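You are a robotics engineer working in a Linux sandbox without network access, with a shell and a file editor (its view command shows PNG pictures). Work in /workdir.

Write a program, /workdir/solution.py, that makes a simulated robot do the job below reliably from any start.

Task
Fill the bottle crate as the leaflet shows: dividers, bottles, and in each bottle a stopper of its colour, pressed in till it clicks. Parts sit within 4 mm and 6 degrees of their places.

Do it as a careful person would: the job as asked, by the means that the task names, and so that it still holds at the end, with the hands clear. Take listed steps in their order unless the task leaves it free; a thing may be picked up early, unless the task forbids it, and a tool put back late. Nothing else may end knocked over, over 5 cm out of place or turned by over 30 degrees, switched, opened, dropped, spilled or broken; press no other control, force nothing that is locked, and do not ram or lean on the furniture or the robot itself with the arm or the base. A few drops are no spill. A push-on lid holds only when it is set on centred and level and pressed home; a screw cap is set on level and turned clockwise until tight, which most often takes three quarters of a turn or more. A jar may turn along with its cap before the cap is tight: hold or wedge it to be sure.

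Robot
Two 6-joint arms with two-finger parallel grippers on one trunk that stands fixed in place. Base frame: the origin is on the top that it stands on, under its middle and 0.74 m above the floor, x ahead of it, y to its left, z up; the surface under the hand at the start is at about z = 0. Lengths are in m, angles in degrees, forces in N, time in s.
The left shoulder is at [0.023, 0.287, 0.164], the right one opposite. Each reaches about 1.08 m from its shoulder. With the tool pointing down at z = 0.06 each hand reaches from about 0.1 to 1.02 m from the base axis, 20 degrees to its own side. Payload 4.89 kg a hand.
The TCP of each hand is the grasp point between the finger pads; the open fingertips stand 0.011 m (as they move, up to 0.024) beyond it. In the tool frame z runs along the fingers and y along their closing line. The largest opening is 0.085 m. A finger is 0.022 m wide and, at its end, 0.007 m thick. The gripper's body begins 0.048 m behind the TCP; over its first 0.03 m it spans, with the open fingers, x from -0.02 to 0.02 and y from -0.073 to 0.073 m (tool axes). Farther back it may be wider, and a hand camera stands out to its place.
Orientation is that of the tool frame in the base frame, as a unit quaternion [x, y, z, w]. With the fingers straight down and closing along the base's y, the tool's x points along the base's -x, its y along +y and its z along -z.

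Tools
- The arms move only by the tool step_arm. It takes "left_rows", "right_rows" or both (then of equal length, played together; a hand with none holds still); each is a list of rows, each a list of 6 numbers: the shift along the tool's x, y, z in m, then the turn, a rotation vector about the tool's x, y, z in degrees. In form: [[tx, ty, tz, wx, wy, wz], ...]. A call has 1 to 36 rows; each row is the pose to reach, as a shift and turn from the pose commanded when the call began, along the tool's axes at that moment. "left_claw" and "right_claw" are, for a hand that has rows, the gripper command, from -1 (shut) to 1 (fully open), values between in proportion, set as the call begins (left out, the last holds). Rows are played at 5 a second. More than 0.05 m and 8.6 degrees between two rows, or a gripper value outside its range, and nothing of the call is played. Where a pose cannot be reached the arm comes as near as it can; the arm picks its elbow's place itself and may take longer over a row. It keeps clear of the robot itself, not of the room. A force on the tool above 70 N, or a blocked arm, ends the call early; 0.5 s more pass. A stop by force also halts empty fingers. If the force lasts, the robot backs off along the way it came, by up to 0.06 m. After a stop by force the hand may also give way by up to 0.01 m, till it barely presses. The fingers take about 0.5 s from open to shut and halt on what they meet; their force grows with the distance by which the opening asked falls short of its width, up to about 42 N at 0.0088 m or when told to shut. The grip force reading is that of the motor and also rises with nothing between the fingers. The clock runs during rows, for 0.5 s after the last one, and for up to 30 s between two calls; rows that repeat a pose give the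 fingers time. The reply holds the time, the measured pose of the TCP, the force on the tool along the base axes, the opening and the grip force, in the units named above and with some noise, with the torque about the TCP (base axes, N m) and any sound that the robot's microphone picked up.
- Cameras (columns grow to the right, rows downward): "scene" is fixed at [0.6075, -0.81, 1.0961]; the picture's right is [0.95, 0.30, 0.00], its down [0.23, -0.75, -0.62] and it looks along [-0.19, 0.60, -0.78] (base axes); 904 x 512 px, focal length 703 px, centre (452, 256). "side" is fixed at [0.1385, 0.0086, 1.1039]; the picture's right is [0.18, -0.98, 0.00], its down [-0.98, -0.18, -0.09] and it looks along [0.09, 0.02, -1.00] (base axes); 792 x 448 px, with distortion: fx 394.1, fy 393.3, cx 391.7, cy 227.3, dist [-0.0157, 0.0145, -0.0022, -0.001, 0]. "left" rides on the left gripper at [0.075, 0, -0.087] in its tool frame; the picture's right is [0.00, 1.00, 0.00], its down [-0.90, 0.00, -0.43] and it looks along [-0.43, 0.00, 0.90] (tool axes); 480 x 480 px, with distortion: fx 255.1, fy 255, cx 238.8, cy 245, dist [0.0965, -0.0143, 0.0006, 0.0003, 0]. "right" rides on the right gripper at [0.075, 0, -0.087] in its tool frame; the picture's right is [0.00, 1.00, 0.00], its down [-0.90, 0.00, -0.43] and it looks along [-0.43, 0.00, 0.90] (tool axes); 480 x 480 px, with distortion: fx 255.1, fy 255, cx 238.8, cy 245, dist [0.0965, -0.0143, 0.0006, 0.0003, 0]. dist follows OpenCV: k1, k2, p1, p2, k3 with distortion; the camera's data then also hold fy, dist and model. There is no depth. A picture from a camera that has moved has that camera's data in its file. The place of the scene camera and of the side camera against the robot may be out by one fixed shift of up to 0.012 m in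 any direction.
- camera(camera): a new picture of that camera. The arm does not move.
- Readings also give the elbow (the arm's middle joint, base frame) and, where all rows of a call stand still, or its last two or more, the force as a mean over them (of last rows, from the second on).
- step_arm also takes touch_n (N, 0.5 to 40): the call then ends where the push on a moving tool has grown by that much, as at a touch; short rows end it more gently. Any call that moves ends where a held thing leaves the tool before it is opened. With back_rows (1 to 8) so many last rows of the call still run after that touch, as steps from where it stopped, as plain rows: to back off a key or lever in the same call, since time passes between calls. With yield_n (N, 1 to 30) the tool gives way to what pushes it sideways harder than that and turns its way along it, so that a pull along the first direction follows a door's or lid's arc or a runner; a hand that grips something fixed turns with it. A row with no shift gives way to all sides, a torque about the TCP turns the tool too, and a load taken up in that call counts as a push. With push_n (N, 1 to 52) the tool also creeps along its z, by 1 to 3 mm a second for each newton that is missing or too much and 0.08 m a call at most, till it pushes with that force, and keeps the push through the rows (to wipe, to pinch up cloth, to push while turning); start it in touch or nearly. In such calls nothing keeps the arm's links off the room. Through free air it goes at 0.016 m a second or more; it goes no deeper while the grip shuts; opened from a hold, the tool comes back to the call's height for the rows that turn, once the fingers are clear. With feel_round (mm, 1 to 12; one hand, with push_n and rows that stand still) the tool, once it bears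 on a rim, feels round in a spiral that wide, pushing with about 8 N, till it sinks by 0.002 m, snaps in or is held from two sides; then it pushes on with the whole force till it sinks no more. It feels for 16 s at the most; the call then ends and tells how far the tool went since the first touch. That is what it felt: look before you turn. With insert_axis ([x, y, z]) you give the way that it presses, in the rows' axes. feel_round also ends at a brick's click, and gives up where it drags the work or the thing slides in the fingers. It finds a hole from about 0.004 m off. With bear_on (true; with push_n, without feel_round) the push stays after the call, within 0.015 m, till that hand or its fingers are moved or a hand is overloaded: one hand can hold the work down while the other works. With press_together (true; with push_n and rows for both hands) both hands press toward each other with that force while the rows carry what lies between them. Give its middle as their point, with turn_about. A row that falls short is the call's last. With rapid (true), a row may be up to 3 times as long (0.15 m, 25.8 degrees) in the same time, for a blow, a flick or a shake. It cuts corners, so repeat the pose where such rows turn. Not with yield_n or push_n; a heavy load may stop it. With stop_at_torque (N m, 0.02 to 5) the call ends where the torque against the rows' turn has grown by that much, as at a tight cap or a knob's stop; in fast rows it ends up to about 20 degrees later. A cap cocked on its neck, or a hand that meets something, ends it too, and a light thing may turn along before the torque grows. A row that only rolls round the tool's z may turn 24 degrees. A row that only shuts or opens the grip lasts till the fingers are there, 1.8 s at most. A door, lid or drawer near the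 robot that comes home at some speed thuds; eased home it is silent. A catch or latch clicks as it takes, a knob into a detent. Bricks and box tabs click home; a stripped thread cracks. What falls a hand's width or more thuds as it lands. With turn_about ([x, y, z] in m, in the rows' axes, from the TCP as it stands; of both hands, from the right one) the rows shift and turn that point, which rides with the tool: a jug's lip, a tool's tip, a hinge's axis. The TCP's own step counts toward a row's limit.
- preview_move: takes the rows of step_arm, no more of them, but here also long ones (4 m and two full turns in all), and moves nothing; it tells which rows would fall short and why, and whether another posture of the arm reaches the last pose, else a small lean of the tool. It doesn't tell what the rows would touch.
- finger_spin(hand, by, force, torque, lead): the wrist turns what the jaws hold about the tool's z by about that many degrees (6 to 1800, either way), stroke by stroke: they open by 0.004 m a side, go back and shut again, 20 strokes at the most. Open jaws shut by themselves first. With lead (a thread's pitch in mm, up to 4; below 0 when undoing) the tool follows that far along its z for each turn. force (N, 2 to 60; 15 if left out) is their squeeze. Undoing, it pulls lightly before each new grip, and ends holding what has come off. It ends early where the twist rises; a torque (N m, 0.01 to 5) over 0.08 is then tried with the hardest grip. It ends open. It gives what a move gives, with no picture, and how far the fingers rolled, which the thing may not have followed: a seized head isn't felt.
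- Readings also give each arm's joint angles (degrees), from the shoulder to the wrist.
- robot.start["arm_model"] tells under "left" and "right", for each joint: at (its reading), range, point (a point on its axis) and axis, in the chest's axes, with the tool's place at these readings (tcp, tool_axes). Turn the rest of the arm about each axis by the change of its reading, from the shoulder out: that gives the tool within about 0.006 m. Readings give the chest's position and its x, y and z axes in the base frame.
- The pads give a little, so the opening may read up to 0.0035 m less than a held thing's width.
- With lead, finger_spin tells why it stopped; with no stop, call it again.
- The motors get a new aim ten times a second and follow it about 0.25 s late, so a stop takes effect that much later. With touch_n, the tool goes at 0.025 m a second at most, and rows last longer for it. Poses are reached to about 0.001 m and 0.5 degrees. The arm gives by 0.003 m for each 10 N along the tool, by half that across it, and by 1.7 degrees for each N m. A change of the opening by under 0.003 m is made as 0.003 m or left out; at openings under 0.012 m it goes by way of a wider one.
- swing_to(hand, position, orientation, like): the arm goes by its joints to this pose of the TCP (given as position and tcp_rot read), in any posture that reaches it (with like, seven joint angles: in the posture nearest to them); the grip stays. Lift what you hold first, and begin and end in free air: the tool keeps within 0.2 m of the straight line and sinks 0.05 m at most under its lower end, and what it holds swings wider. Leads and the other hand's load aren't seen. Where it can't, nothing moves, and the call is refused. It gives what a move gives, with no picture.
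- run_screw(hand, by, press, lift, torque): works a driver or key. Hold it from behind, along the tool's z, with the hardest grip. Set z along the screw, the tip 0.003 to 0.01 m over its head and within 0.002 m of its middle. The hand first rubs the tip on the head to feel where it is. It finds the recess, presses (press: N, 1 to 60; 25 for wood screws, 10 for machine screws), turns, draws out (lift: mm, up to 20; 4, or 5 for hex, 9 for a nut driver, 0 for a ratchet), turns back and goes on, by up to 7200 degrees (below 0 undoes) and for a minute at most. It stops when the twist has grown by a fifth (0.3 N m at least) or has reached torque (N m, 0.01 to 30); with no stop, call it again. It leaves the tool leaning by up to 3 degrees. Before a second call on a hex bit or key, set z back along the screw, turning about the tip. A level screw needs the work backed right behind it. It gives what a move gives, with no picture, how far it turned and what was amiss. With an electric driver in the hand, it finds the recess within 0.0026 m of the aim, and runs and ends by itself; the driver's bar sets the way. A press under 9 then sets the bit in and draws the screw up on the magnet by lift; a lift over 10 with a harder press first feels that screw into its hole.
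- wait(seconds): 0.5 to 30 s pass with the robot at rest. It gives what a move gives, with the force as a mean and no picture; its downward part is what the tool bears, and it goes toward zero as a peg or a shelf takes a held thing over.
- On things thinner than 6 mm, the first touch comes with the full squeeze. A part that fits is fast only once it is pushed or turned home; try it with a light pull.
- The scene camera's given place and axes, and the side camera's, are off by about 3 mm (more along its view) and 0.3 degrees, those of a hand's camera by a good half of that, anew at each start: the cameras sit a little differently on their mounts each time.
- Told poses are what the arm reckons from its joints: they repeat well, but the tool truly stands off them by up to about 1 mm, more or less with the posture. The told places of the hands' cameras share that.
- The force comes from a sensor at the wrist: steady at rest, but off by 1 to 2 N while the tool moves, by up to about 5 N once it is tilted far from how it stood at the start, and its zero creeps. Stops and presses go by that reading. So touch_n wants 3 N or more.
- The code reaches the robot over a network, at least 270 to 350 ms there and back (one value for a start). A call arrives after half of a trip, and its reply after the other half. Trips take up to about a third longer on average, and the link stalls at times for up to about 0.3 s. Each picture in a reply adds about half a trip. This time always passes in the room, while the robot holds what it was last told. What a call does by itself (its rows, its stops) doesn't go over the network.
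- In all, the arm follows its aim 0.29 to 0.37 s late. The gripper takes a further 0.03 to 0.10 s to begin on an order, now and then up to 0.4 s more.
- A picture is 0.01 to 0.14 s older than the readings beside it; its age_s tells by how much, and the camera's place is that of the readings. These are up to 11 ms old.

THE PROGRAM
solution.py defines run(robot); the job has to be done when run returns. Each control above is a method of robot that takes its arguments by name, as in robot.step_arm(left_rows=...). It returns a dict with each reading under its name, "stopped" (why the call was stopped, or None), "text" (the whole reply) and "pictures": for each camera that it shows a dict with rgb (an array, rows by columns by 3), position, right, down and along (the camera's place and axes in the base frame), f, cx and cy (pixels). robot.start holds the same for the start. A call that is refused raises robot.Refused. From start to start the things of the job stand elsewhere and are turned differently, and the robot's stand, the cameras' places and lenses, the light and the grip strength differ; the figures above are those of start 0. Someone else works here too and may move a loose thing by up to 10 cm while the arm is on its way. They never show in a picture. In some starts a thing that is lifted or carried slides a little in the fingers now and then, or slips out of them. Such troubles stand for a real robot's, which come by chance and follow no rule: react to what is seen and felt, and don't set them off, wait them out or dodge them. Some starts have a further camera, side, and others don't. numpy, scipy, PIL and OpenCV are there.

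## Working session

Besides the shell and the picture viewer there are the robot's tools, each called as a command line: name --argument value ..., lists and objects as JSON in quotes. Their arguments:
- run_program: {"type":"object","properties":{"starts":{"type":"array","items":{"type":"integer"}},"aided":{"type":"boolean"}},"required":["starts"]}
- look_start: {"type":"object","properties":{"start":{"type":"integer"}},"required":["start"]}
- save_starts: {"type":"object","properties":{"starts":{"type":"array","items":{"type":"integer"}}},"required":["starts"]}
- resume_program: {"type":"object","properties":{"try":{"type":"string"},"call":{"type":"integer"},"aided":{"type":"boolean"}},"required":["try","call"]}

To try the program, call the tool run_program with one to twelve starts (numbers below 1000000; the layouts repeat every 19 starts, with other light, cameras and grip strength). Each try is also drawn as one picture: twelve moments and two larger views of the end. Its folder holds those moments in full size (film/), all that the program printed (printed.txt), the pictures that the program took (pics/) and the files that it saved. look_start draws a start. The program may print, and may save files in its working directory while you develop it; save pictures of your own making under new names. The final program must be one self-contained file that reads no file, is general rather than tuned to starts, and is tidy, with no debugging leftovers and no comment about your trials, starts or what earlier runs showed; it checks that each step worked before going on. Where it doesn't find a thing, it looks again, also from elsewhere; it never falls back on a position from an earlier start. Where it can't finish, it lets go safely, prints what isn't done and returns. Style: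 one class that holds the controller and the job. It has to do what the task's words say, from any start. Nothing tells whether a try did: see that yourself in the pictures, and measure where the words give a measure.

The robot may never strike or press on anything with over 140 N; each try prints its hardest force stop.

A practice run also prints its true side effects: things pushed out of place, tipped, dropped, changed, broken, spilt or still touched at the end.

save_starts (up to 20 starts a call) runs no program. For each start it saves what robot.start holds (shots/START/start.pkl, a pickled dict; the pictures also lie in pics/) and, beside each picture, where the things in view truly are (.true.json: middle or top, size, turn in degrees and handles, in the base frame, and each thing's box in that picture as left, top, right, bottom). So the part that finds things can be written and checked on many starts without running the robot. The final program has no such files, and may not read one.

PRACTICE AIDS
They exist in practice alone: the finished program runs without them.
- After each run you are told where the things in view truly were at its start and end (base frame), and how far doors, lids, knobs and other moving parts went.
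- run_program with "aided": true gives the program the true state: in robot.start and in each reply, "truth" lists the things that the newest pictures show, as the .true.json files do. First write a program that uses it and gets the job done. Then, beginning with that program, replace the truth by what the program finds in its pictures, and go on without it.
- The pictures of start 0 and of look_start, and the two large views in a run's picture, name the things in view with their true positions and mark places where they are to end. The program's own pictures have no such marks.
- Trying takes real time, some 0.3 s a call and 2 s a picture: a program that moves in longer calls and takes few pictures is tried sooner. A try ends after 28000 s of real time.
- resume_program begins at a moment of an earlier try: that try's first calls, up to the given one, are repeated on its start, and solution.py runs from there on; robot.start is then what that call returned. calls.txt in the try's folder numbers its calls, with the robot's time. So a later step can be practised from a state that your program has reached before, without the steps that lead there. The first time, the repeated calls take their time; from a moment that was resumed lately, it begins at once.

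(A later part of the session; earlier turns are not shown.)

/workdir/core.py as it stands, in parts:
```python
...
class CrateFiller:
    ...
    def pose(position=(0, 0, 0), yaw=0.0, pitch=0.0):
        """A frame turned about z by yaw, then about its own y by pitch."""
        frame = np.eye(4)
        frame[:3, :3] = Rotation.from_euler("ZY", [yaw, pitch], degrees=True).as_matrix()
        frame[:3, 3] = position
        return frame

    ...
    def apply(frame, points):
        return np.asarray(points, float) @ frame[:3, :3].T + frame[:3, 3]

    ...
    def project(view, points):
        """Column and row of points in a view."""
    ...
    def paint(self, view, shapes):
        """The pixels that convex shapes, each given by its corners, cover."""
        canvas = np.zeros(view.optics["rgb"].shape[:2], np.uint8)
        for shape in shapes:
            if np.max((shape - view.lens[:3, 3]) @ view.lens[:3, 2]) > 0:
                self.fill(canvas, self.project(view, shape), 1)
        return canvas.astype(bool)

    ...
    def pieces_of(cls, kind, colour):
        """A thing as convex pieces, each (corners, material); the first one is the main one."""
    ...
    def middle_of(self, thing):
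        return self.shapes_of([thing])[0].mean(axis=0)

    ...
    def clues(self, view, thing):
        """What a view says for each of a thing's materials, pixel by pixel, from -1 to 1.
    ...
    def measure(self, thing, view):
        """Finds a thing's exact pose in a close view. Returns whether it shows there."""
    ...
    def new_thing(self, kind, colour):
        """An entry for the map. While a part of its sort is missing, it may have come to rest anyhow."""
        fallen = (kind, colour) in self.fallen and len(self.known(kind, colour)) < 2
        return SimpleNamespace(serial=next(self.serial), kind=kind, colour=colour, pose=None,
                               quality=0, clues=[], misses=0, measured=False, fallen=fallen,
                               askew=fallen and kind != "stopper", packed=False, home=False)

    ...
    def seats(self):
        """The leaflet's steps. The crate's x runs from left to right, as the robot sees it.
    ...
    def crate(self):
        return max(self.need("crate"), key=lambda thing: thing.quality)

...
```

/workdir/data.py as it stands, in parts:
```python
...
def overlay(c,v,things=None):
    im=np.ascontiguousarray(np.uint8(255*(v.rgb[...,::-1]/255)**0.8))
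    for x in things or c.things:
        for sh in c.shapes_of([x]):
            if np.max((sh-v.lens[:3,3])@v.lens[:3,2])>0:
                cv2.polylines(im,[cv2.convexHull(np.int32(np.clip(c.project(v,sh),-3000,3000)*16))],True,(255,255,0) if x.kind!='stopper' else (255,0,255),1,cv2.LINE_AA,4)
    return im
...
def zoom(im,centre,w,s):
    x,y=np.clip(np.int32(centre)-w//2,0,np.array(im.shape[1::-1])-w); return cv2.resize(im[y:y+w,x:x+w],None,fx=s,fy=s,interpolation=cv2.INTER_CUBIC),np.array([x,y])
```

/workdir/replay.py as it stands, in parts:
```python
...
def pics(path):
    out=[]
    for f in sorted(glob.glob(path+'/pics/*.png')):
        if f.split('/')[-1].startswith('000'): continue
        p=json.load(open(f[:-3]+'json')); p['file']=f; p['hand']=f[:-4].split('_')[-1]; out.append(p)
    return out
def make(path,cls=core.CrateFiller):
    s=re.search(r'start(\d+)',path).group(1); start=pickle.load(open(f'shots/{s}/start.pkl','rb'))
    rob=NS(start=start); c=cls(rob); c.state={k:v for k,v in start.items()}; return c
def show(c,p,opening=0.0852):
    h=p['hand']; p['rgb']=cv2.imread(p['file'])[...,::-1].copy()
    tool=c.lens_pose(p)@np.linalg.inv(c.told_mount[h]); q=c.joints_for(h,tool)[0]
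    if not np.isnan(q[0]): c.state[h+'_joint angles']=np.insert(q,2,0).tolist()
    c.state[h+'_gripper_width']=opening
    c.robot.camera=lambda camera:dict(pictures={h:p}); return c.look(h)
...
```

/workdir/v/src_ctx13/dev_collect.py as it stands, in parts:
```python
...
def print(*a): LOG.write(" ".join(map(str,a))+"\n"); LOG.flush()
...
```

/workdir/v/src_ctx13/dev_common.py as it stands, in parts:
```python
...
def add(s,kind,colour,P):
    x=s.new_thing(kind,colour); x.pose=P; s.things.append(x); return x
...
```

```bash
cd /workdir && grep -n "stopped" runs/049_start103/log.txt | grep -v TOUCH | cut -c1-400; n=$(grep -n "stopped" runs/049_start103/log.txt | grep -v TOUCH | head -1 | cut -d: -f1); sed -n "$((n-14)),$((n+8))p" runs/049_start103/log.txt | cut -c1-260; grep -n "Trying\|STEP" runs/049_start89/log.txt | tail -5; tail -5 runs/049_start89/log.txt | cut -c1-200
```

```text
474:    #388 t907.9 l n30 {} [0.4111, 0.2119, 0.1741] e [97.7, -222.9, -1.5, 0.0, 85.1, -49.0] F [0.1, 1.1, 0.6] T [-0.11, 0.02, -0.12] w 0.0 stopped in row 6 (left hand): the held thing left the tool; the commanded pose is now the measured one
538:    #443 t1041.2 r n8 {'push_n': 52} [0.3365, -0.0145, 0.2043] e [-0.2, -1.4, 2.7, 0.3, -0.4, 0.4] F [-0.5, -0.3, -0.4] T [0.03, -0.08, 0.01] w 0.0 heard: snap | stops so far: 1, the hardest at 70 N | stopped in row 8 (right hand): the force on the tool passed its limit at 70 N (the readings are f
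    #376 t886.6 l n3 {'left_claw': -0.14} [0.4068, 0.2253, 0.0321] e [0.0, 0.0, -0.0, 0.0, 0.0, -0.0] F [0.6, -0.3, 0.0] T [0.04, 0.09, 0.01] w 0.0359 
    #377 t888.4 l n3 {'left_claw': 0.08} [0.4068, 0.2254, 0.032] e [0.1, -0.1, 0.1, 0.0, 0.0, -0.0] F [0.8, 0.1, 0.1] T [0.0, 0.12, 0.01] w 0.046 
    #378 t890.2 l n4 {} [0.4046, 0.2234, 0.0869] e [0.1, -0.0, 0.1, 0.0, -0.0, -0.0] F [0.6, -0.9, -0.8] T [0.13, 0.09, -0.01] w 0.046 
    #379 picture 58 left
  measure stopper#1112 True share 0.84 moved [0.2, -0.1, 0.0] err [-0.1, 0.9, 0.0] tilt 90.0/90
    #381 t895.6 l n8 {'left_claw': 0.08} [0.3638, 0.1987, 0.0658] e [0.2, -0.0, 0.5, -0.2, 0.1, 0.2] F [0.2, 0.9, 0.4] T [-0.09, 0.03, -0.1] w 0.046 
  pick left stopper [0.416, 0.249] lean 45 cost 2.56
    #382 picture 59 left
  measure stopper#1112 True share 0.85 moved [-0.0, 0.5, 0.0] err [-0.1, 1.3, 0.0] tilt 90.0/90
    #383 t899.3 l n2 {} [0.372, 0.2069, 0.0543] e [0.1, -0.2, 0.1, -0.2, -0.1, 0.2] F [-0.6, 0.5, 0.1] T [-0.04, -0.1, -0.11] w 0.046 
    #384 t901.9 l n8 {'touch_n': 5} [0.3915, 0.2259, 0.0273] e [0.3, -0.2, 0.0, -0.1, -0.1, 0.1] F [-0.3, 0.3, 0.3] T [-0.02, -0.05, -0.08] w 0.046 
    #385 t903.8 l n3 {'left_claw': -1.0} [0.3914, 0.2258, 0.0274] e [0.3, -0.2, -0.2, -0.1, 0.0, 0.2] F [-0.3, 0.2, 0.1] T [0.01, -0.1, -0.07] w 0.0296 
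    #386 t905.4 l n3 {} [0.3914, 0.226, 0.0467] e [-0.1, -0.3, 0.4, -0.2, -0.0, 0.1] F [0.0, 0.8, 0.3] T [-0.06, -0.01, -0.08] w 0.0296 
  insert
    #388 t907.9 l n30 {} [0.4111, 0.2119, 0.1741] e [97.7, -222.9, -1.5, 0.0, 85.1, -49.0] F [0.1, 1.1, 0.6] T [-0.11, 0.02, -0.12] w 0.0 stopped in row 6 (left hand): the held thing left the tool; the commanded pose is now the measured one
Trying again: the stopper slipped out of the fingers.
    #389 t909.7 l n3 {'left_claw': -0.67} [0.4111, 0.2119, 0.1742] e [0.1, -0.0, -0.1, 0.0, -0.0, -0.1] F [0.2, 0.9, 0.5] T [-0.09, 0.02, -0.09] w 0.014 
    #391 t917.3 l n12 {'left_claw': 1.0} [0.4596, 0.1504, 0.3698] e [0.4, -0.2, 0.4, -0.1, -0.1, 0.1] F [1.0, 0.0, -0.2] T [0.01, 0.13, -0.01] w 0.085 
    #392 picture 60 left
      new red stopper#1218 [0.401, 0.2]  err [-1.9, 0.8, 0.0] tilt 180.0/180 
    #395 t934.9 l n14 {} [0.0714, 0.2193, 0.6604] e [0.6, -0.3, 0.5, 0.0, -0.2, 0.2] F [0.7, -0.4, 0.1] T [0.07, 0.1, -0.01] w 0.085 
    #397 t943.4 r n36 {'right_claw': 0.08} [0.453, 0.1789, 0.0762] e [0.6, 1.4, 1.3, 0.1, -0.1, 0.1] F [-0.4, -0.7, 0.9] T [0.04, -0.15, -0.07] w 0.046 
    #398 t944.7 r n1 {'right_claw': 0.08} [0.4497, 0.1835, 0.0621] e [1.2, 1.0, 0.9, -0.2, 0.1, 0.0] F [-0.4, -1.7, 1.4] T [0.15, -0.18, -0.17] w 0.046 
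544:STEP stopper red [0.0, -0.031] cpu 148
628:Trying again: the stopper slipped out of the fingers.
682:STEP stopper green [0.062, 0.031] cpu 282
696:Trying again: the stopper slipped out of the fingers.
731:STEP stopper green [0.062, -0.031] cpu 294
    #651 t1609.1 r n1 {} [0.3313, -0.0749, 0.2477] e [-0.1, -0.1, 0.1, 0.0, -0.0, -0.1] F [0.8, 0.3, -0.7] T [-0.03, 0.12, 0.01] w 0.014 
    #653 t1610.7 l n1 {} [0.5559, 0.1499, 0.5274] e [-1.5, 0.3, 1.1, -0.1, 0.6, -0.0] F [1.8, -1.7, 1.1] T [0.25, 0.26, 0.0] w 0.0853 
    #655 t1613.3 r n6 {} [0.2881, -0.1329, 0.3897] e [-0.5, -0.5, -0.3, -0.2, -0.1, -0.3] F [1.1, 0.3, -0.6] T [-0.02, 0.17, 0.01] w 0.014 
The crate is filled.
END t 1613.3 cpu 299
```

```bash
cd /workdir && sed -n 520,541p runs/049_start103/log.txt | cut -c1-230; echo; for r in runs/0{27,30,39,40,45,49}_start*; do echo -n "$(basename $r): "; grep "heard: snap" $r/log.txt | sed -E "s/.*'(push_n|touch_n)': ([0-9]+).*/\1\2/; s/push_n//" | cut -c1-10 | tr '\n' ' '; echo; done | awk '{printf "%s | ", $0} NR%3==0{print ""}'
```

```text
    #428 picture 67 right
  measure bottle#0 True share 0.82 moved [-0.0, -0.1, 0.0] err [1.7, 1.7, -0.0] tilt 0.0/0
  measure_load stopper [0.72, 0.8, 0.81, 0.8] change [-2.1, 0.1, -3.3, 0.0, 1.8, -0.0] err [1.2, 1.1, -14.1] tilt 1.6/24
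    #429 t1007.8 r n5 {} [0.3275, -0.007, 0.2242] e [-0.1, -1.1, -0.6, -0.1, 0.2, 0.1] F [-0.5, 0.5, -0.4] T [-0.12, -0.1, 0.01] w 0.0296 
    #430 t1012.2 r n17 {'touch_n': 4} [0.3264, -0.0084, 0.2085] e [-0.1, -0.4, -0.9, -0.1, 0.2, 0.1] F [-0.3, 0.6, -0.3] T [-0.1, -0.07, 0.01] w 0.0296 
    #431 t1013.5 r n1 {'touch_n': 5} [0.3262, -0.0082, 0.2073] e [-0.4, -0.4, -0.8, -0.1, 0.2, 0.1] F [-0.7, 0.8, -0.3] T [-0.13, -0.13, 0.02] w 0.0296 
    #432 t1016.9 r n11 {'touch_n': 5} [0.3263, -0.0079, 0.1993] e [0.1, -0.7, -2.7, -0.3, 0.2, 0.2] F [-0.7, 0.0, 0.2] T [-0.11, -0.11, 0.02] w 0.0296 stopped in row 11 (right) TOUCH's line, as far along as the tool got
    #433 t1018.7 r n3 {'right_claw': 0.08} [0.3263, -0.0079, 0.1993] e [0.0, 0.0, -0.0, 0.0, 0.0, -0.0] F [-0.7, 0.5, -0.4] T [-0.11, -0.13, 0.01] w 0.0464 
    #434 t1020.5 r n4 {} [0.3126, 0.0066, 0.2507] e [-0.1, -0.1, -0.1, 0.1, -0.0, -0.1] F [-0.8, 0.3, -0.6] T [-0.09, -0.13, 0.02] w 0.0464 
    #435 picture 68 right
  measure stopper#1218 True share 0.69 moved [3.2, -7.9, 0.0] err [2.0, -3.2, -6.0] tilt 0.0/29
  press
    #437 t1023.9 r n6 {'right_claw': -1.0} [0.3337, -0.0182, 0.2479] e [0.4, -0.6, -0.1, -0.1, -0.4, -0.1] F [-0.6, 0.0, -0.6] T [-0.01, -0.09, 0.01] w 0.0 
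    #438 t1027.9 r n20 {'touch_n': 4} [0.3339, -0.0178, 0.208] e [0.1, -1.0, -18.2, -0.1, -0.4, -0.1] F [0.0, -0.6, 0.6] T [0.07, -0.05, 0.01] w 0.0 stopped in row 16 (right) TOUCH's line, as far along as the tool got
    #439 t1030.6 r n8 {'push_n': 12} [0.3341, -0.0181, 0.2077] e [0.4, -0.0, 0.3, 0.2, -0.1, -0.0] F [-0.3, 0.1, 12.1] T [0.16, 0.08, 0.0] w 0.0 
    #440 t1033.2 r n8 {'push_n': 22} [0.3345, -0.0173, 0.2076] e [-0.1, -0.8, 0.4, 0.3, -0.3, -0.1] F [-2.0, -0.5, 23.8] T [0.21, 0.12, 0.02] w 0.0 
    #441 t1035.8 r n8 {'push_n': 32} [0.3343, -0.0169, 0.2074] e [-0.6, -0.8, 0.6, 0.4, -0.4, -0.0] F [-0.4, -0.3, 30.7] T [0.2, 0.17, 0.0] w 0.0 
    #442 t1038.4 r n8 {'push_n': 42} [0.3354, -0.0154, 0.207] e [-1.3, -2.5, 1.0, 0.8, -0.9, -0.0] F [-0.1, 2.9, 43.4] T [0.39, 0.26, -0.03] w 0.0 
    #443 t1041.2 r n8 {'push_n': 52} [0.3365, -0.0145, 0.2043] e [-0.2, -1.4, 2.7, 0.3, -0.4, 0.4] F [-0.5, -0.3, -0.4] T [0.03, -0.08, 0.01] w 0.0 heard: snap | stops so far: 1, the hardest at 70 N | stopped in row 8 (right hand)
    #444 t1042.8 r n3 {} [0.333, -0.0179, 0.2488] e [-0.2, -0.2, -1.0, 0.3, 0.2, -0.3] F [-0.3, -0.2, -0.5] T [0.02, -0.04, 0.0] w 0.0 stops so far: 1, the hardest at 70 N
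RESULT stopper red [0.0, -0.031] True
STEP stopper green [0.062, 0.031] cpu 184

027_start29: 12 32 32 32 22 32  | 027_start30: 22 32 32 32 22 22  | 027_start31: 32 22 22 22 22 32  | 
027_start32: 22 12 22 22 22 22  | 027_start33: 32 32 32 32 22 22  | 027_start34: 22 32 22 22 22 12  | 
027_start35: 32 touch_n4 12 12 22 22  | 027_start36: 32 22 22 32 22 12  | 027_start37: 32 12 32 12 12 22  | 
027_start38: 22 12 32 22 22 22  | 030_start41: 12 32 32 22 32 32  | 030_start45: 22 22 22 22 32 22  | 
030_start46: 32 32 22 12 32 32  | 030_start47: 12 22 32 22 22 22  | 030_start48: 22 12 22 22 22 12  | 
030_start49: 22 32 32 32 32 22  | 030_start50: 32 22 12 22 22 32  | 030_start51: 32 12 22 12 32 32  | 
030_start52: 22 32 32 12 32 22  | 030_start53: 22 32 22 22 22 12  | 039_start41: 32 12 32 22 32 22  | 
039_start51: 32 12 22 12 32 22  | 039_start54: 22 22 32 32 12 22  | 039_start55: 32 32 22 22 32 22  | 
039_start56: 22 22 22 22 22 32  | 039_start57: 32 22 22 22 22 32  | 040_start58:  | 
040_start59: 32 32 32 32 32 22  | 040_start60:  | 040_start61:  | 
040_start62: 22 22 22 22 32 22  | 040_start63: 22 22 32 32 22 32  | 040_start64: 12 32 32 22 22 22  | 
040_start65: 22 22 32 22 22 22  | 040_start66: 22 12 22 32 32 32  | 040_start67: 22 32 32 32 32 22  | 
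045_start81: 32 22 12 32 32 22  | 045_start82: 22 22 32 12 32 32  | 045_start83: 22 32 12 32 22 32  | 
045_start84: 22 32 22 22 32 32  | 045_start85: 22 22 32 12 12 32  | 045_start86: 22 12 12 12 22 42  | 
049_start100: 22 22 32 22 32 22  | 049_start103: 12 22 22 52 22 32  | 049_start89: 32 22 32 12 22 22  | 
049_start90: 32 22 32 32 22 32  | 
```

```bash
cd /workdir && cp -r src v/src_ctx13b && ./mk && cp solution.py v/final_b.py && awk 'length>110' solution.py | wc -l && grep -c "^class " solution.py && tail -3 solution.py && md5sum solution.py
```

```text
0
1

def run(robot):
    CrateFiller(robot).run()
80957221a12437dcbaaf5b029eae7b84  solution.py
```

run_program --starts '[105,106,107,108,109]' --aided false

```text
start 105: the program ran to its end; ended at 721 s after 324 calls; force stops 0; side effects: none; picture: runs/050_start105/film.png
truly, at the start (base frame, m): slotted divider middle [0.563, -0.244, 0.044], turned 13.0 degrees; slotted divider middle [0.576, -0.298, 0.044], turned 13.0 degrees; cream liqueur bottle middle [0.229, -0.024, 0.075], turned 110.0 degrees; cream liqueur bottle middle [0.382, 0.252, 0.075], turned 94.0 degrees; red liqueur bottle middle [0.228, 0.247, 0.075], turned -38.0 degrees; red liqueur bottle middle [0.499, 0.069, 0.075], turned -14.0 degrees; green liqueur bottle middle [0.254, 0.332, 0.075], turned 105.0 degrees; green liqueur bottle middle [0.337, 0.056, 0.075], turned -89.0 degrees; cream stopper middle [0.449, -0.283, 0.015], turned -73.0 degrees; cream stopper middle [0.21, -0.387, 0.015], turned -159.0 degrees; red stopper middle [0.462, -0.376, 0.015], turned -59.0 degrees; red stopper middle [0.485, -0.053, 0.015], turned 162.0 degrees; green stopper middle [0.328, -0.531, 0.015], turned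 -14.0 degrees; leaflet middle [0.658, 0.058, 0.133], turned -87.0 degrees; bottle crate middle [0.36, -0.11, 0.035], turned -90.0 degrees; divider rack middle [0.57, -0.271, 0.013], turned 13.0 degrees
truly, at the end (base frame, m): slotted divider middle [0.358, -0.141, 0.04], turned 0.0 degrees; slotted divider middle [0.358, -0.079, 0.04], turned 0.0 degrees; cream liqueur bottle middle [0.39, -0.047, 0.083], turned 92.0 degrees; cream liqueur bottle middle [0.328, -0.048, 0.083], turned 81.0 degrees; red liqueur bottle middle [0.328, -0.11, 0.083], turned -65.0 degrees; red liqueur bottle middle [0.388, -0.109, 0.083], turned 10.0 degrees; green liqueur bottle middle [0.329, -0.172, 0.083], turned 62.0 degrees; green liqueur bottle middle [0.389, -0.171, 0.083], turned -112.0 degrees; cream stopper middle [0.39, -0.047, 0.159], turned -79.0 degrees; cream stopper middle [0.328, -0.048, 0.159], turned -132.0 degrees; red stopper middle [0.388, -0.109, 0.159], turned -28.0 degrees; red stopper middle [0.328, -0.11, 0.159], turned 176.0 degrees; green stopper middle [0.329, -0.172, 0.159], turned -12.0 degrees; green stopper middle [0.389, -0.171, 0.159], turned 43.0 degrees; bottle crate middle [0.358, -0.11, 0.035], turned -90.0 degrees; stopper block middle [0.314, -0.385, 0.01], turned -90.0 degrees
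The crate is filled.

start 106: the program ran to its end; ended at 939 s after 387 calls; force stops 0; side effects: none; picture: runs/050_start106/film.png
truly, at the start (base frame, m): slotted divider middle [0.565, -0.188, 0.044], turned -12.0 degrees; slotted divider middle [0.554, -0.243, 0.044], turned -12.0 degrees; cream liqueur bottle middle [0.447, 0.284, 0.075], turned 38.0 degrees; cream liqueur bottle middle [0.513, 0.066, 0.075], turned 7.0 degrees; red liqueur bottle middle [0.143, 0.133, 0.075], turned 86.0 degrees; red liqueur bottle middle [0.359, 0.197, 0.075], turned 36.0 degrees; green liqueur bottle middle [0.255, 0.25, 0.075], turned -46.0 degrees; green liqueur bottle middle [0.381, 0.383, 0.075], turned 115.0 degrees; cream stopper middle [0.203, -0.07, 0.015], turned 29.0 degrees; cream stopper middle [0.444, -0.207, 0.015], turned 24.0 degrees; red stopper middle [0.182, -0.162, 0.015], turned -48.0 degrees; red stopper middle [0.49, -0.418, 0.015], turned -81.0 degrees; green stopper middle [0.189, -0.338, 0.015], turned -101.0 degrees; green stopper middle [0.554, -0.364, 0.015], turned -123.0 degrees; leaflet middle [0.673, 0.105, 0.133], turned -91.0 degrees; bottle crate middle [0.36, -0.01, 0.035], turned -90.0 degrees
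truly, at the end (base frame, m): slotted divider middle [0.201, 0.041, 0.032], turned 0.0 degrees; slotted divider middle [0.375, 0.019, 0.04], turned 5.0 degrees; cream liqueur bottle middle [0.447, 0.284, 0.075], turned 38.0 degrees; cream liqueur bottle middle [0.513, 0.066, 0.075], turned 7.0 degrees; red liqueur bottle middle [0.143, 0.133, 0.075], turned 86.0 degrees; red liqueur bottle middle [0.359, 0.197, 0.075], turned 36.0 degrees; green liqueur bottle middle [0.255, 0.25, 0.075], turned -46.0 degrees; green liqueur bottle middle [0.381, 0.383, 0.075], turned 115.0 degrees; cream stopper middle [0.203, -0.07, 0.015], turned 29.0 degrees; cream stopper middle [0.444, -0.207, 0.015], turned 24.0 degrees; red stopper middle [0.182, -0.162, 0.015], turned -48.0 degrees; red stopper middle [0.49, -0.418, 0.015], turned -81.0 degrees; green stopper middle [0.189, -0.338, 0.015], turned -101.0 degrees; green stopper middle [0.554, -0.364, 0.015], turned -123.0 degrees; bottle crate middle [0.379, -0.012, 0.035], turned -85.0 degrees
Trying again: the divider slipped out of the fingers.
Trying again: the divider did not stay as it was set down.
Trying again: the divider does not show where it should be.
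Trying again: the divider stopped 62 mm above its seat.
Trying again: the divider stopped 62 mm above its seat.
Trying again: the divider stopped 62 mm above its seat.
Trying again: the divider stopped 29 mm above its seat.
Trying again: the divider stopped 28 mm above its seat.
Trying again: the divider stopped 62 mm above its seat.
Trying again: the divider slipped out of the fingers.
Trying again: the divider stopped 29 mm above its seat.
Trying again: the divider stopped 28 mm above its seat.
Trying again: the divider stopped 62 mm above its seat.
Trying again: the divider stopped 28 mm above its seat.
Not done: divider, cream bottle, cream bottle, red bottle, red bottle, green bottle, green bottle, cream stopper, cream stopper, red stopper, red stopper, green stopper, green stopper.

start 107: the program ran to its end; ended at 690 s after 326 calls; force stops 0; side effects: none; picture: runs/050_start107/film.png
truly, at the start (base frame, m): slotted divider middle [0.505, -0.197, 0.044], turned 0.0 degrees; slotted divider middle [0.505, -0.253, 0.044], turned 0.0 degrees; cream liqueur bottle middle [0.197, 0.047, 0.075], turned 99.0 degrees; cream liqueur bottle middle [0.498, 0.161, 0.075], turned 148.0 degrees; red liqueur bottle middle [0.374, 0.245, 0.075], turned -8.0 degrees; red liqueur bottle middle [0.524, -0.124, 0.075], turned -141.0 degrees; green liqueur bottle middle [0.386, 0.38, 0.075], turned -18.0 degrees; green liqueur bottle middle [0.32, 0.159, 0.075], turned 117.0 degrees; cream stopper middle [0.215, -0.035, 0.015], turned -14.0 degrees; cream stopper middle [0.649, -0.242, 0.015], turned 12.0 degrees; red stopper middle [0.121, -0.158, 0.015], turned 54.0 degrees; red stopper middle [0.55, -0.318, 0.015], turned 14.0 degrees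; green stopper middle [0.225, -0.12, 0.015], turned 41.0 degrees; green stopper middle [0.147, -0.338, 0.015], turned 33.0 degrees; leaflet middle [0.668, 0.14, 0.133], turned -88.0 degrees; divider rack middle [0.505, -0.225, 0.013], turned 0.0 degrees
truly, at the end (base frame, m): slotted divider middle [0.359, -0.042, 0.04], turned 0.0 degrees; slotted divider middle [0.359, 0.02, 0.04], turned 0.0 degrees; cream liqueur bottle middle [0.391, 0.051, 0.083], turned 119.0 degrees; cream liqueur bottle middle [0.328, 0.051, 0.083], turned 132.0 degrees; red liqueur bottle middle [0.391, -0.011, 0.083], turned -27.0 degrees; red liqueur bottle middle [0.329, -0.01, 0.083], turned -142.0 degrees; green liqueur bottle middle [0.329, -0.074, 0.083], turned -83.0 degrees; green liqueur bottle middle [0.389, -0.072, 0.083], turned 97.0 degrees; cream stopper middle [0.391, 0.051, 0.159], turned 13.0 degrees; cream stopper middle [0.328, 0.051, 0.159], turned 11.0 degrees; red stopper middle [0.391, -0.011, 0.159], turned 86.0 degrees; red stopper middle [0.329, -0.01, 0.159], turned 70.0 degrees; green stopper middle [0.389, -0.072, 0.159], turned 36.0 degrees; green stopper middle [0.329, -0.074, 0.159], turned 10.0 degrees; bottle crate middle [0.359, -0.011, 0.035], turned -90.0 degrees
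The crate is filled.

start 108: the program ran to its end; ended at 817 s after 368 calls; force stops 0; side effects: none; picture: runs/050_start108/film.png
truly, at the start (base frame, m): slotted divider middle [0.565, -0.182, 0.044], turned 8.0 degrees; slotted divider middle [0.573, -0.238, 0.044], turned 8.0 degrees; cream liqueur bottle middle [0.19, 0.062, 0.075], turned -122.0 degrees; cream liqueur bottle middle [0.127, 0.176, 0.075], turned -72.0 degrees; red liqueur bottle middle [0.246, 0.343, 0.075], turned 44.0 degrees; red liqueur bottle middle [0.497, 0.219, 0.075], turned -93.0 degrees; green liqueur bottle middle [0.403, 0.143, 0.075], turned -31.0 degrees; green liqueur bottle middle [0.486, 0.428, 0.075], turned -68.0 degrees; cream stopper middle [0.443, -0.418, 0.015], turned -138.0 degrees; cream stopper middle [0.222, -0.07, 0.015], turned 164.0 degrees; red stopper middle [0.474, -0.286, 0.015], turned -111.0 degrees; red stopper middle [0.264, -0.177, 0.013], turned -110.0 degrees; green stopper middle [0.116, -0.127, 0.015], turned 145.0 degrees; green stopper middle [0.393, -0.165, 0.015], turned 152.0 degrees; leaflet middle [0.655, 0.116, 0.133], turned -92.0 degrees; divider rack middle [0.569, -0.21, 0.013], turned 8.0 degrees
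truly, at the end (base frame, m): slotted divider middle [0.358, 0.021, 0.04], turned 0.0 degrees; slotted divider middle [0.359, -0.041, 0.04], turned 0.0 degrees; cream liqueur bottle middle [0.39, 0.052, 0.083], turned -109.0 degrees; cream liqueur bottle middle [0.327, 0.049, 0.083], turned -118.0 degrees; red liqueur bottle middle [0.326, -0.012, 0.083], turned 9.0 degrees; red liqueur bottle middle [0.389, -0.011, 0.083], turned -92.0 degrees; green liqueur bottle middle [0.388, -0.075, 0.083], turned -45.0 degrees; green liqueur bottle middle [0.328, -0.073, 0.083], turned -155.0 degrees; cream stopper middle [0.327, 0.049, 0.159], turned -6.0 degrees; cream stopper middle [0.39, 0.052, 0.159], turned -171.0 degrees; red stopper middle [0.389, -0.011, 0.159], turned -58.0 degrees; red stopper middle [0.326, -0.012, 0.159], turned -110.0 degrees; green stopper middle [0.388, -0.075, 0.159], turned -157.0 degrees; green stopper middle [0.328, -0.073, 0.159], turned 133.0 degrees; bottle crate middle [0.358, -0.01, 0.035], turned -90.0 degrees
Trying again: the divider slipped out of the fingers.
The crate is filled.

start 109: the program ran to its end; ended at 818 s after 376 calls; force stops 0; side effects: none; picture: runs/050_start109/film.png
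truly, at the start (base frame, m): slotted divider middle [0.505, -0.247, 0.044], turned 0.0 degrees; slotted divider middle [0.505, -0.303, 0.044], turned 0.0 degrees; cream liqueur bottle middle [0.216, -0.04, 0.075], turned 138.0 degrees; cream liqueur bottle middle [0.46, 0.14, 0.075], turned -40.0 degrees; red liqueur bottle middle [0.338, 0.164, 0.075], turned 61.0 degrees; red liqueur bottle middle [0.454, 0.253, 0.075], turned 121.0 degrees; green liqueur bottle middle [0.476, -0.016, 0.075], turned 12.0 degrees; green liqueur bottle middle [0.159, 0.139, 0.075], turned -25.0 degrees; cream stopper middle [0.129, -0.305, 0.015], turned 121.0 degrees; cream stopper middle [0.478, -0.407, 0.015], turned -107.0 degrees; red stopper middle [0.396, -0.211, 0.015], turned -136.0 degrees; red stopper middle [0.403, -0.357, 0.015], turned 160.0 degrees; green stopper middle [0.722, -0.227, 0.015], turned -13.0 degrees; green stopper middle [0.202, -0.223, 0.015], turned 91.0 degrees; leaflet middle [0.644, 0.025, 0.133], turned -91.0 degrees; divider rack middle [0.505, -0.275, 0.013], turned 0.0 degrees
truly, at the end (base frame, m): slotted divider middle [0.357, -0.091, 0.04], turned 0.0 degrees; slotted divider middle [0.357, -0.029, 0.04], turned 0.0 degrees; cream liqueur bottle middle [0.388, 0.001, 0.083], turned 130.0 degrees; cream liqueur bottle middle [0.326, 0.003, 0.083], turned -37.0 degrees; red liqueur bottle middle [0.39, -0.059, 0.083], turned 71.0 degrees; red liqueur bottle middle [0.325, -0.061, 0.083], turned 115.0 degrees; green liqueur bottle middle [0.389, -0.122, 0.083], turned 6.0 degrees; green liqueur bottle middle [0.326, -0.123, 0.083], turned -51.0 degrees; cream stopper middle [0.326, 0.003, 0.159], turned -146.0 degrees; cream stopper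 middle [0.388, 0.001, 0.159], turned -58.0 degrees; red stopper middle [0.39, -0.059, 0.159], turned -123.0 degrees; red stopper middle [0.325, -0.061, 0.159], turned 117.0 degrees; green stopper middle [0.326, -0.123, 0.159], turned -15.0 degrees; green stopper middle [0.389, -0.122, 0.159], turned 84.0 degrees; bottle crate middle [0.358, -0.06, 0.035], turned -90.0 degrees; leaflet middle [0.644, 0.025, 0.133], turned -91.0 degrees
Trying again: the divider slipped out of the fingers.
Trying again: the stopper does not show where it should be.
The crate is filled.
```

```bash
cd /workdir && python3 - <<'E'
import cv2,glob,numpy as np,re
f=[x for x in sorted(glob.glob('runs/050_start106/pics/*.png')) if '000_' not in x]
print(len(f),[x.split('/')[-1][:5] for x in f])
f=f[10:40]
im=[cv2.resize(cv2.imread(x),(320,320)) for x in f]
for i,x in zip(im,f): cv2.putText(i,x.split('/')[-1],(5,15),0,.5,(0,255,255))
cv2.imwrite('/tmp/a.png',np.vstack([np.hstack(im[i:i+6]) for i in range(0,30,6)]))
E
```

```text
57 ['003_l', '007_r', '011_l', '015_r', '019_r', '022_l', '026_r', '031_l', '045_r', '051_l', '055_r', '061_r', '070_r', '081_r', '090_r', '099_r', '106_r', '112_l', '116_l', '123_l', '127_l', '133_l', '137_l', '145_l', '153_l', '159_l', '162_l', '170_l', '193_l', '216_l', '238_l', '244_l', '251_r', '258_r', '268_r', '278_r', '301_r', '307_r', '310_r', '323_r', '326_r', '329_r', '333_r', '336_r', '339_r', '342_r', '345_r', '351_l', '359_l', '368_l', '377_l', '398_l', '404_l', '410_r', '420_r', '431_r', '438_r']
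```

View /tmp/a.png

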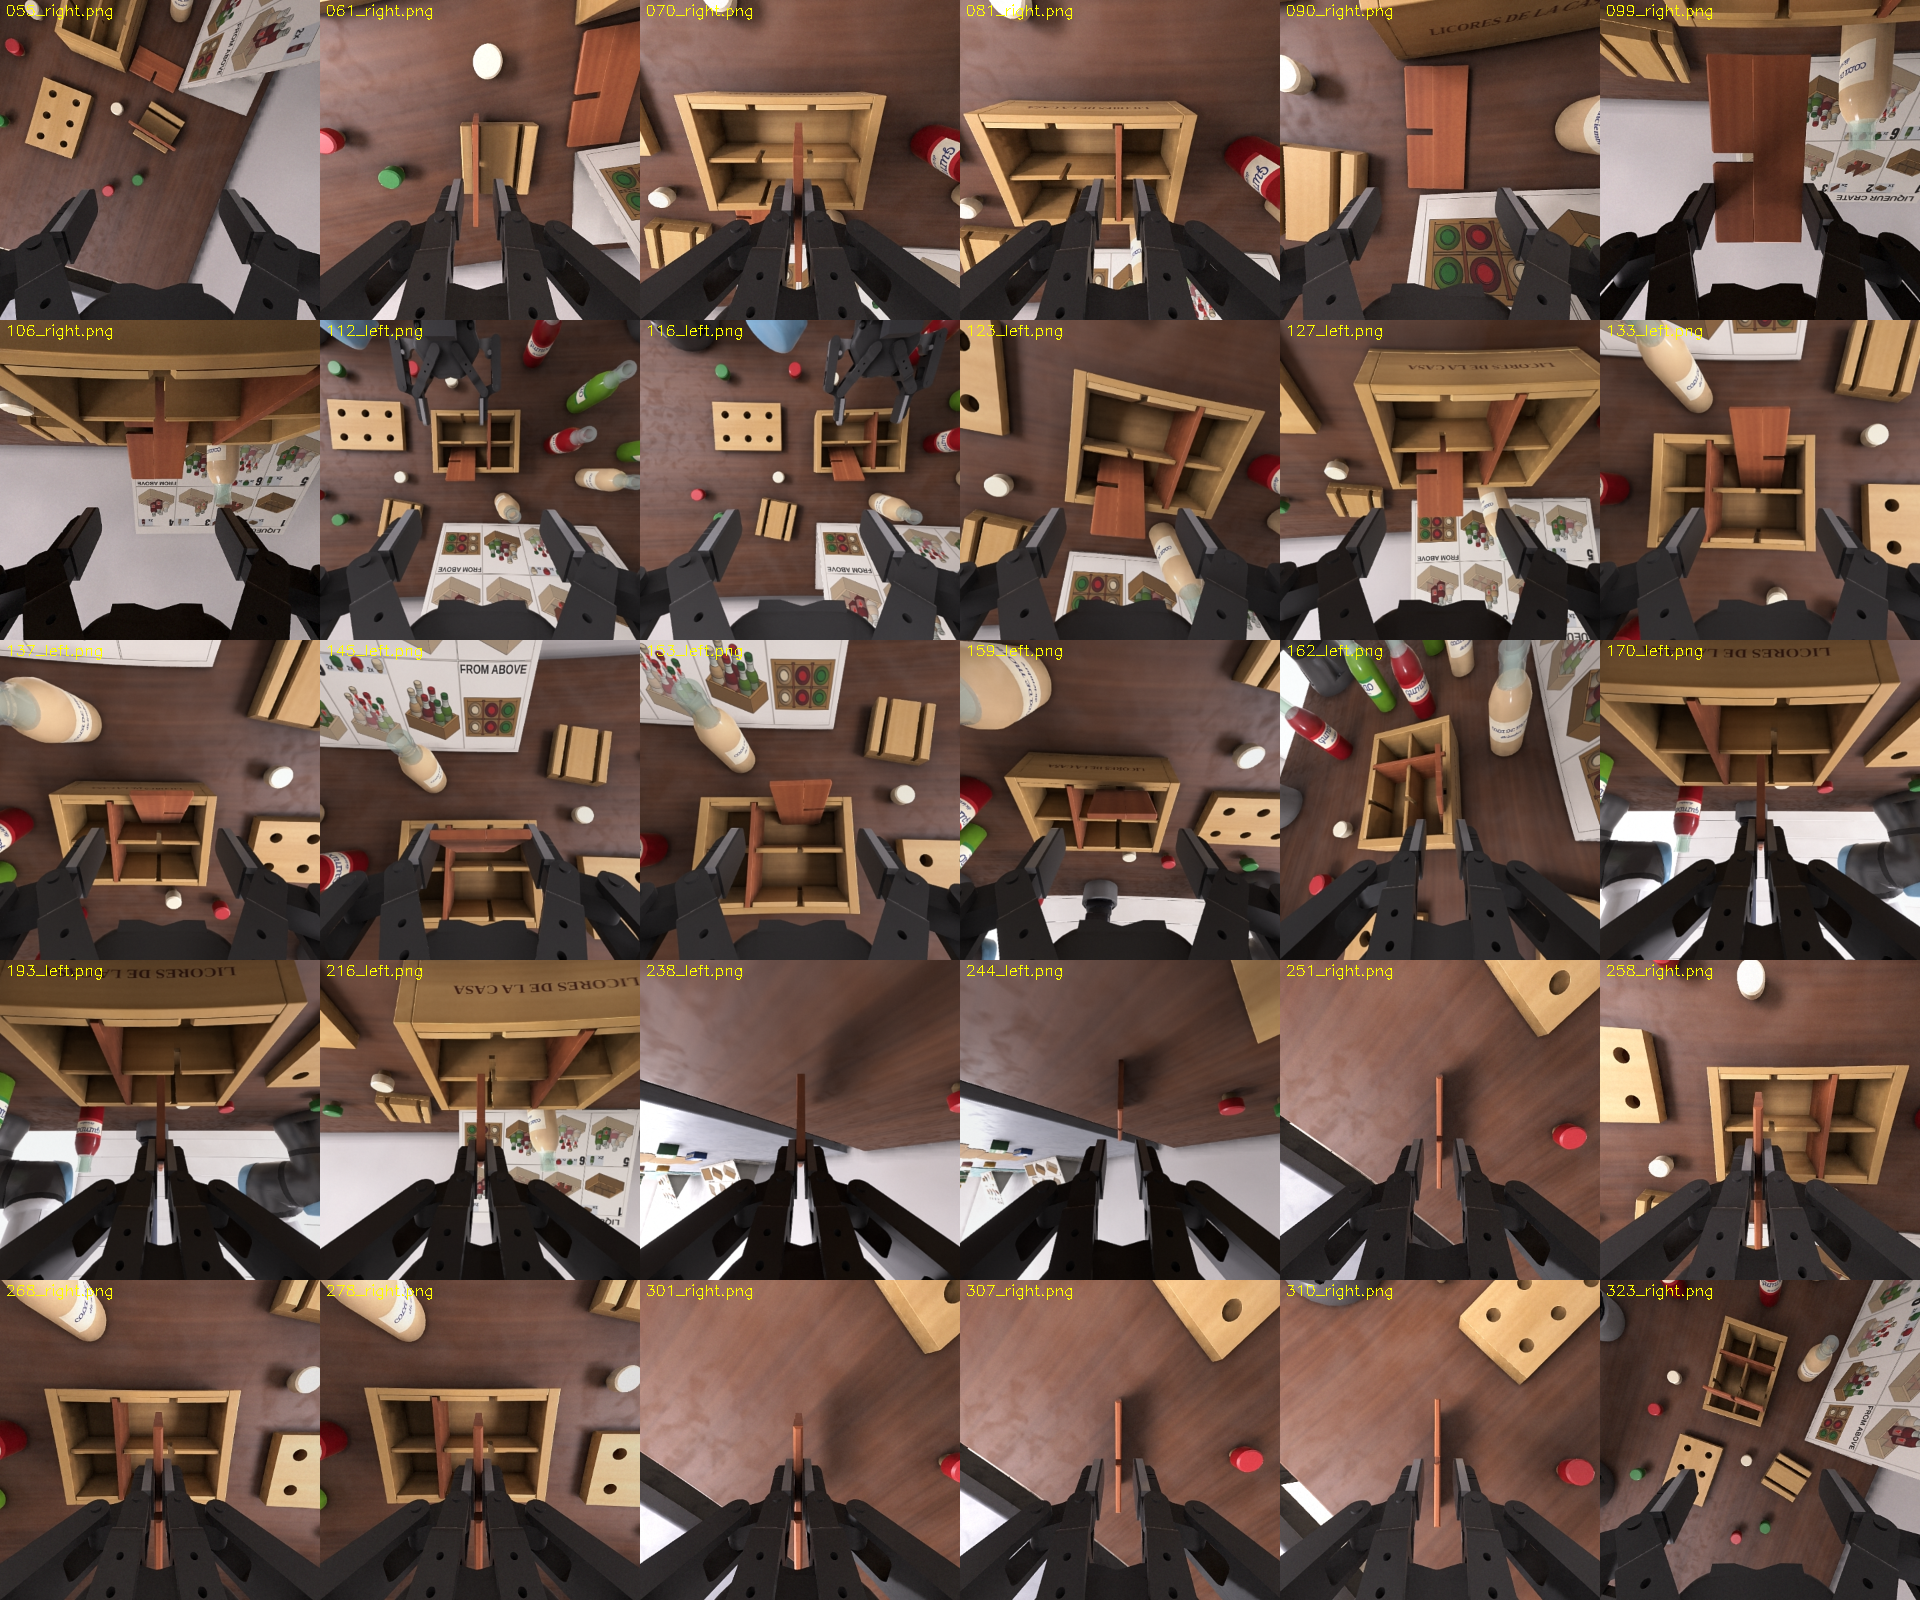

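save_starts --starts '[106]'

```text
shots/106: start.pkl, pics/000_scene.true.json, pics/000_right.true.json, pics/000_left.true.json, pics/000_side.true.json
```

```bash
cd /workdir && export OMP_NUM_THREADS=1 && grep -h "divider stopped" runs/0[1-4]*/log.txt | sort | uniq -c | sort -rn | head -12; cat > t_r4.py <<'E'
from replay import *
path='runs/050_start106'; P={int(p['file'].split('/')[-1][:3]):p for p in pics(path)}
def slot(c,v,x):
    m=c.pose((0,0,.032)); poses=x.pose,x.pose@m@c.pose(pitch=180)@np.linalg.inv(m)
    a,b=(c.paint(v,[c.apply(p,k) for k,_ in c.pieces_of('divider',None)]) for p in poses); w=c.clues(v,x).votes[0]
    s,o=b&~a,a&~b; return f"slot n{s.sum()} {w[s].sum()/max(s.sum(),1):.2f} opp n{o.sum()} {w[o].sum()/max(o.sum(),1):.2f}"
for seed in map(int,sys.argv[1:]):
    c=make(path); c.random=np.random.default_rng(seed)
    for n in sorted(P)[:7]: show(c,P[n])
    c.things=[t for t in c.things if t.kind!='divider']; v=show(c,P[81],.022); c.measure(c.crate(),v); c.things=[t for t in c.things if t.kind!='divider']
    x=c.new_thing('divider',None); x.pose=c.crate().pose@c.seats()[0].pose; x.packed=True; c.things.append(x); c.fallen.add(('divider',None)); ims=[]
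    for n in (112,116,123,127,133,137):
        v=show(c,P[n],.0852 if n<120 else .08)
        for x in [t for t in c.things if t.kind=='divider' and not t.packed]:
            ok=c.measure(x,v) if n>120 else None
            print(seed,n,ok,np.round(c.middle_of(x),3),'up',np.round(x.pose[:3,2],2),slot(c,v,x)); ims.append(data.zoom(data.overlay(c,v,[x]),c.project(v,c.middle_of(x)),200,1.6)[0])
    cv2.imwrite('/tmp/a.png',np.hstack(ims))
E
python3 t_r4.py 1 2 0
```

```text
     47 Trying again: the divider stopped 62 mm above its seat.
      7 Trying again: the divider stopped 42 mm above its seat.
      6 Trying again: the divider stopped 56 mm above its seat.
      5 Trying again: the divider stopped 43 mm above its seat.
      4 Trying again: the divider stopped 57 mm above its seat.
      2 Trying again: the divider stopped 27 mm above its seat.
      2 Trying again: the divider stopped 26 mm above its seat.
      1 Trying again: the divider stopped 55 mm above its seat.
      1 Trying again: the divider stopped 53 mm above its seat.
      1 Trying again: the divider stopped 33 mm above its seat.
      1 Trying again: the divider stopped 31 mm above its seat.
      1 Trying again: the divider stopped 30 mm above its seat.
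1 112 None [ 0.404 -0.057  0.071] up [ 0.01 -1.   -0.01] slot n2 -0.25 opp n5 0.55
1 116 None [ 0.404 -0.059  0.063] up [-0.   -1.    0.02] slot n9 0.14 opp n0 0.00
1 123 True [ 0.404 -0.028  0.06 ] up [-0.  1. -0.] slot n152 0.29 opp n155 0.92
1 127 True [ 0.406 -0.028  0.06 ] up [-0.01  1.   -0.01] slot n262 0.11 opp n259 0.98
1 133 True [ 0.406 -0.026  0.059] up [ 0.01  1.   -0.01] slot n76 0.85 opp n83 0.97
1 137 True [ 0.405 -0.026  0.059] up [0. 1. 0.] slot n5 0.75 opp n6 0.79
2 112 None [ 0.404 -0.059  0.071] up [-0.   -1.    0.03] slot n0 0.00 opp n1 0.72
2 116 None [ 0.404 -0.027  0.064] up [-0.01  1.    0.  ] slot n0 0.00 opp n8 -0.25
2 123 True [ 0.404 -0.028  0.06 ] up [-0.01  1.    0.01] slot n158 0.29 opp n155 0.91
2 127 True [ 0.406 -0.028  0.06 ] up [-0.01  1.   -0.  ] slot n259 0.11 opp n257 0.97
2 133 True [ 0.406 -0.026  0.059] up [ 0.01  1.   -0.01] slot n73 0.87 opp n82 0.99
2 137 True [ 0.405 -0.026  0.058] up [0. 1. 0.] slot n3 0.52 opp n7 1.00
0 112 None [ 0.415 -0.025  0.094] up [-0.    0.99 -0.16] slot n1 -0.25 opp n2 0.38
0 116 None [ 0.405 -0.059  0.061] up [ 0.1  -0.99 -0.09] slot n2 -0.25 opp n0 0.00
0 123 True [ 0.404 -0.028  0.06 ] up [ 0.02  1.   -0.03] slot n157 0.29 opp n156 0.93
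0 127 True [ 0.406 -0.028  0.059] up [ 0.01  1.   -0.02] slot n263 0.11 opp n252 1.00
0 133 True [ 0.406 -0.026  0.059] up [ 0.01  1.   -0.02] slot n72 0.88 opp n84 0.99
0 137 True [ 0.405 -0.026  0.058] up [0. 1. 0.] slot n4 0.92 opp n4 1.00
```

```bash
cd /workdir && for f in $(grep -lE "divider stopped (2[4-9]|3[0-6]) mm" runs/0[1-4]*/log.txt); do echo "== $f"; grep -E "measure_load divider|divider stopped|^RESULT divider" $f | sed -E 's/.*measure_load divider (\[[^]]*\]).*(err .*)/  load \2/' | grep -B1 -A2 -E "stopped (2[4-9]|3[0-6]) mm" | cut -c1-110; done 2>/dev/null | head -50; cat src/dev_dropdiv_tail.py
```

```text
== runs/011_start7/log.txt
  measure_load divider share 0.89 change [1.8, 0.3, -0.7, 0.5, -2.3, 0.3] err [2.5, 0.2, -0.7] tilt 2.5/0 dyaw
Trying again: the divider stopped 26 mm above its seat.
  measure_load divider share 0.83 change [1.8, 0.7, -3.1, 0.4, -1.8, 0.1] err [-1.2, -0.2, -4.3] tilt 2.0/2 dy
Trying again: the divider stopped 53 mm above its seat.
--
  measure_load divider share 0.87 change [1.9, -0.5, 1.4, -0.5, -1.5, 0.1] err [3.1, -1.1, 0.1] tilt 1.5/1 dya
Trying again: the divider stopped 31 mm above its seat.
  measure_load divider share 0.67 change [2.0, -0.6, 0.1, -0.7, -1.6, -0.1] err [4.2, -1.3, 0.5] tilt 1.4/3 dy
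== runs/011_start9/log.txt
  measure_load divider share 0.85 change [-0.5, -0.3, -0.4, 0.0, 2.8, -0.0] err [-0.5, -0.3, -0.7] tilt 2.7/0 
Trying again: the divider stopped 33 mm above its seat.
  measure_load divider share 0.79 change [1.6, 0.4, 0.9, -0.0, 1.6, -0.0] err [3.4, 1.9, 0.0] tilt 1.5/3 dyaw 
Trying again: the divider stopped 43 mm above its seat.
== runs/015_start6/log.txt
  measure_load divider share 0.85 change [0.9, 0.1, -0.4, -0.0, -1.2, 0.1] err [-2.5, 0.4, -1.4] tilt 0.9/179 
Trying again: the divider stopped 27 mm above its seat.
  measure_load divider share 0.86 change [0.1, -0.4, -0.0, 0.0, -0.4, 0.0] err [-1.7, -0.2, -2.2] tilt 0.5/179
  measure_load divider share 0.89 change [-1.2, 0.0, -1.4, 0.1, 0.3, 0.0] err [0.2, -0.6, -1.6] tilt 0.2/180 d
Trying again: the divider stopped 26 mm above its seat.
  measure_load divider share 0.85 change [-0.0, -0.0, 0.1, 0.0, 1.9, -0.0] err [-1.1, -0.9, -1.8] tilt 1.7/180
Trying again: the divider stopped 25 mm above its seat.
  measure_load divider share 0.73 change [2.5, -0.0, 1.2, 0.0, 1.1, 0.0] err [3.7, 2.1, -1.8] tilt 1.1/180 dya
Trying again: the divider stopped 62 mm above its seat.
--
  measure_load divider share 0.92 change [1.9, 0.1, 2.0, -0.0, 1.6, 0.0] err [-0.9, -0.2, 0.4] tilt 1.5/180 dy
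Trying again: the divider stopped 29 mm above its seat.
  measure_load divider share 0.83 change [2.4, -0.0, 2.2, 0.0, 1.7, 0.1] err [-3.8, -0.8, 2.2] tilt 1.7/179 dy
Trying again: the divider stopped 30 mm above its seat.
  measure_load divider share 0.78 change [-0.2, -0.0, 0.4, 0.0, 0.5, 0.0] err [3.0, 1.0, 1.7] tilt 0.4/180 dya
Trying again: the divider stopped 62 mm above its seat.
--
  measure_load divider share 0.80 change [0.2, -0.1, 2.0, 0.1, -0.0, 0.0] err [-0.7, 1.8, 1.0] tilt 0.1/180 dy
Trying again: the divider stopped 28 mm above its seat.
  measure_load divider share 0.87 change [-1.9, 0.2, -1.2, -0.0, 2.9, 0.0] err [0.6, -0.3, -1.0] tilt 2.9/178 
Trying again: the divider stopped 62 mm above its seat.
== runs/043_start76/log.txt
  load err [-1.1, -0.2, -6.1] tilt 0.3/0 dyaw -0.4
Trying again: the divider stopped 27 mm above its seat.
  load err [2.6, 1.4, -8.8] tilt 0.3/4 dyaw -0.4
RESULT divider None [0.031, 0.0] True
class Drop(Real):
    due=None; armed=False
    def seats(s): return super().seats()[:2]
    def complete(s,seat):
        if not hasattr(s,'rng'): s.rng=np.random.default_rng(int(s.robot.start['pictures']['left']['rgb'].sum()))
        s.armed=True; return super().complete(seat)
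    def play(s,hand,poses,opening=None,**k):
        if s.held[hand] and s.armed and not k:
            if s.due is None: s.due=int(s.rng.integers(4,16))
            if s.due<len(poses):
                n,s.due,s.armed=s.due,None,False; L=s.held[hand]
                if n: super().play(hand,poses[:n])
                print('DROP',L.thing.kind,r3((s.aim[hand]@L.grip)[:3,3]))
                super().play(hand,poses[n:n+1],L.hold.width+.008); return super().play(hand,[s.aim[hand]]*3,0)
            s.due-=len(poses)
        return super().play(hand,poses,opening,**k)
CLS=Drop
```

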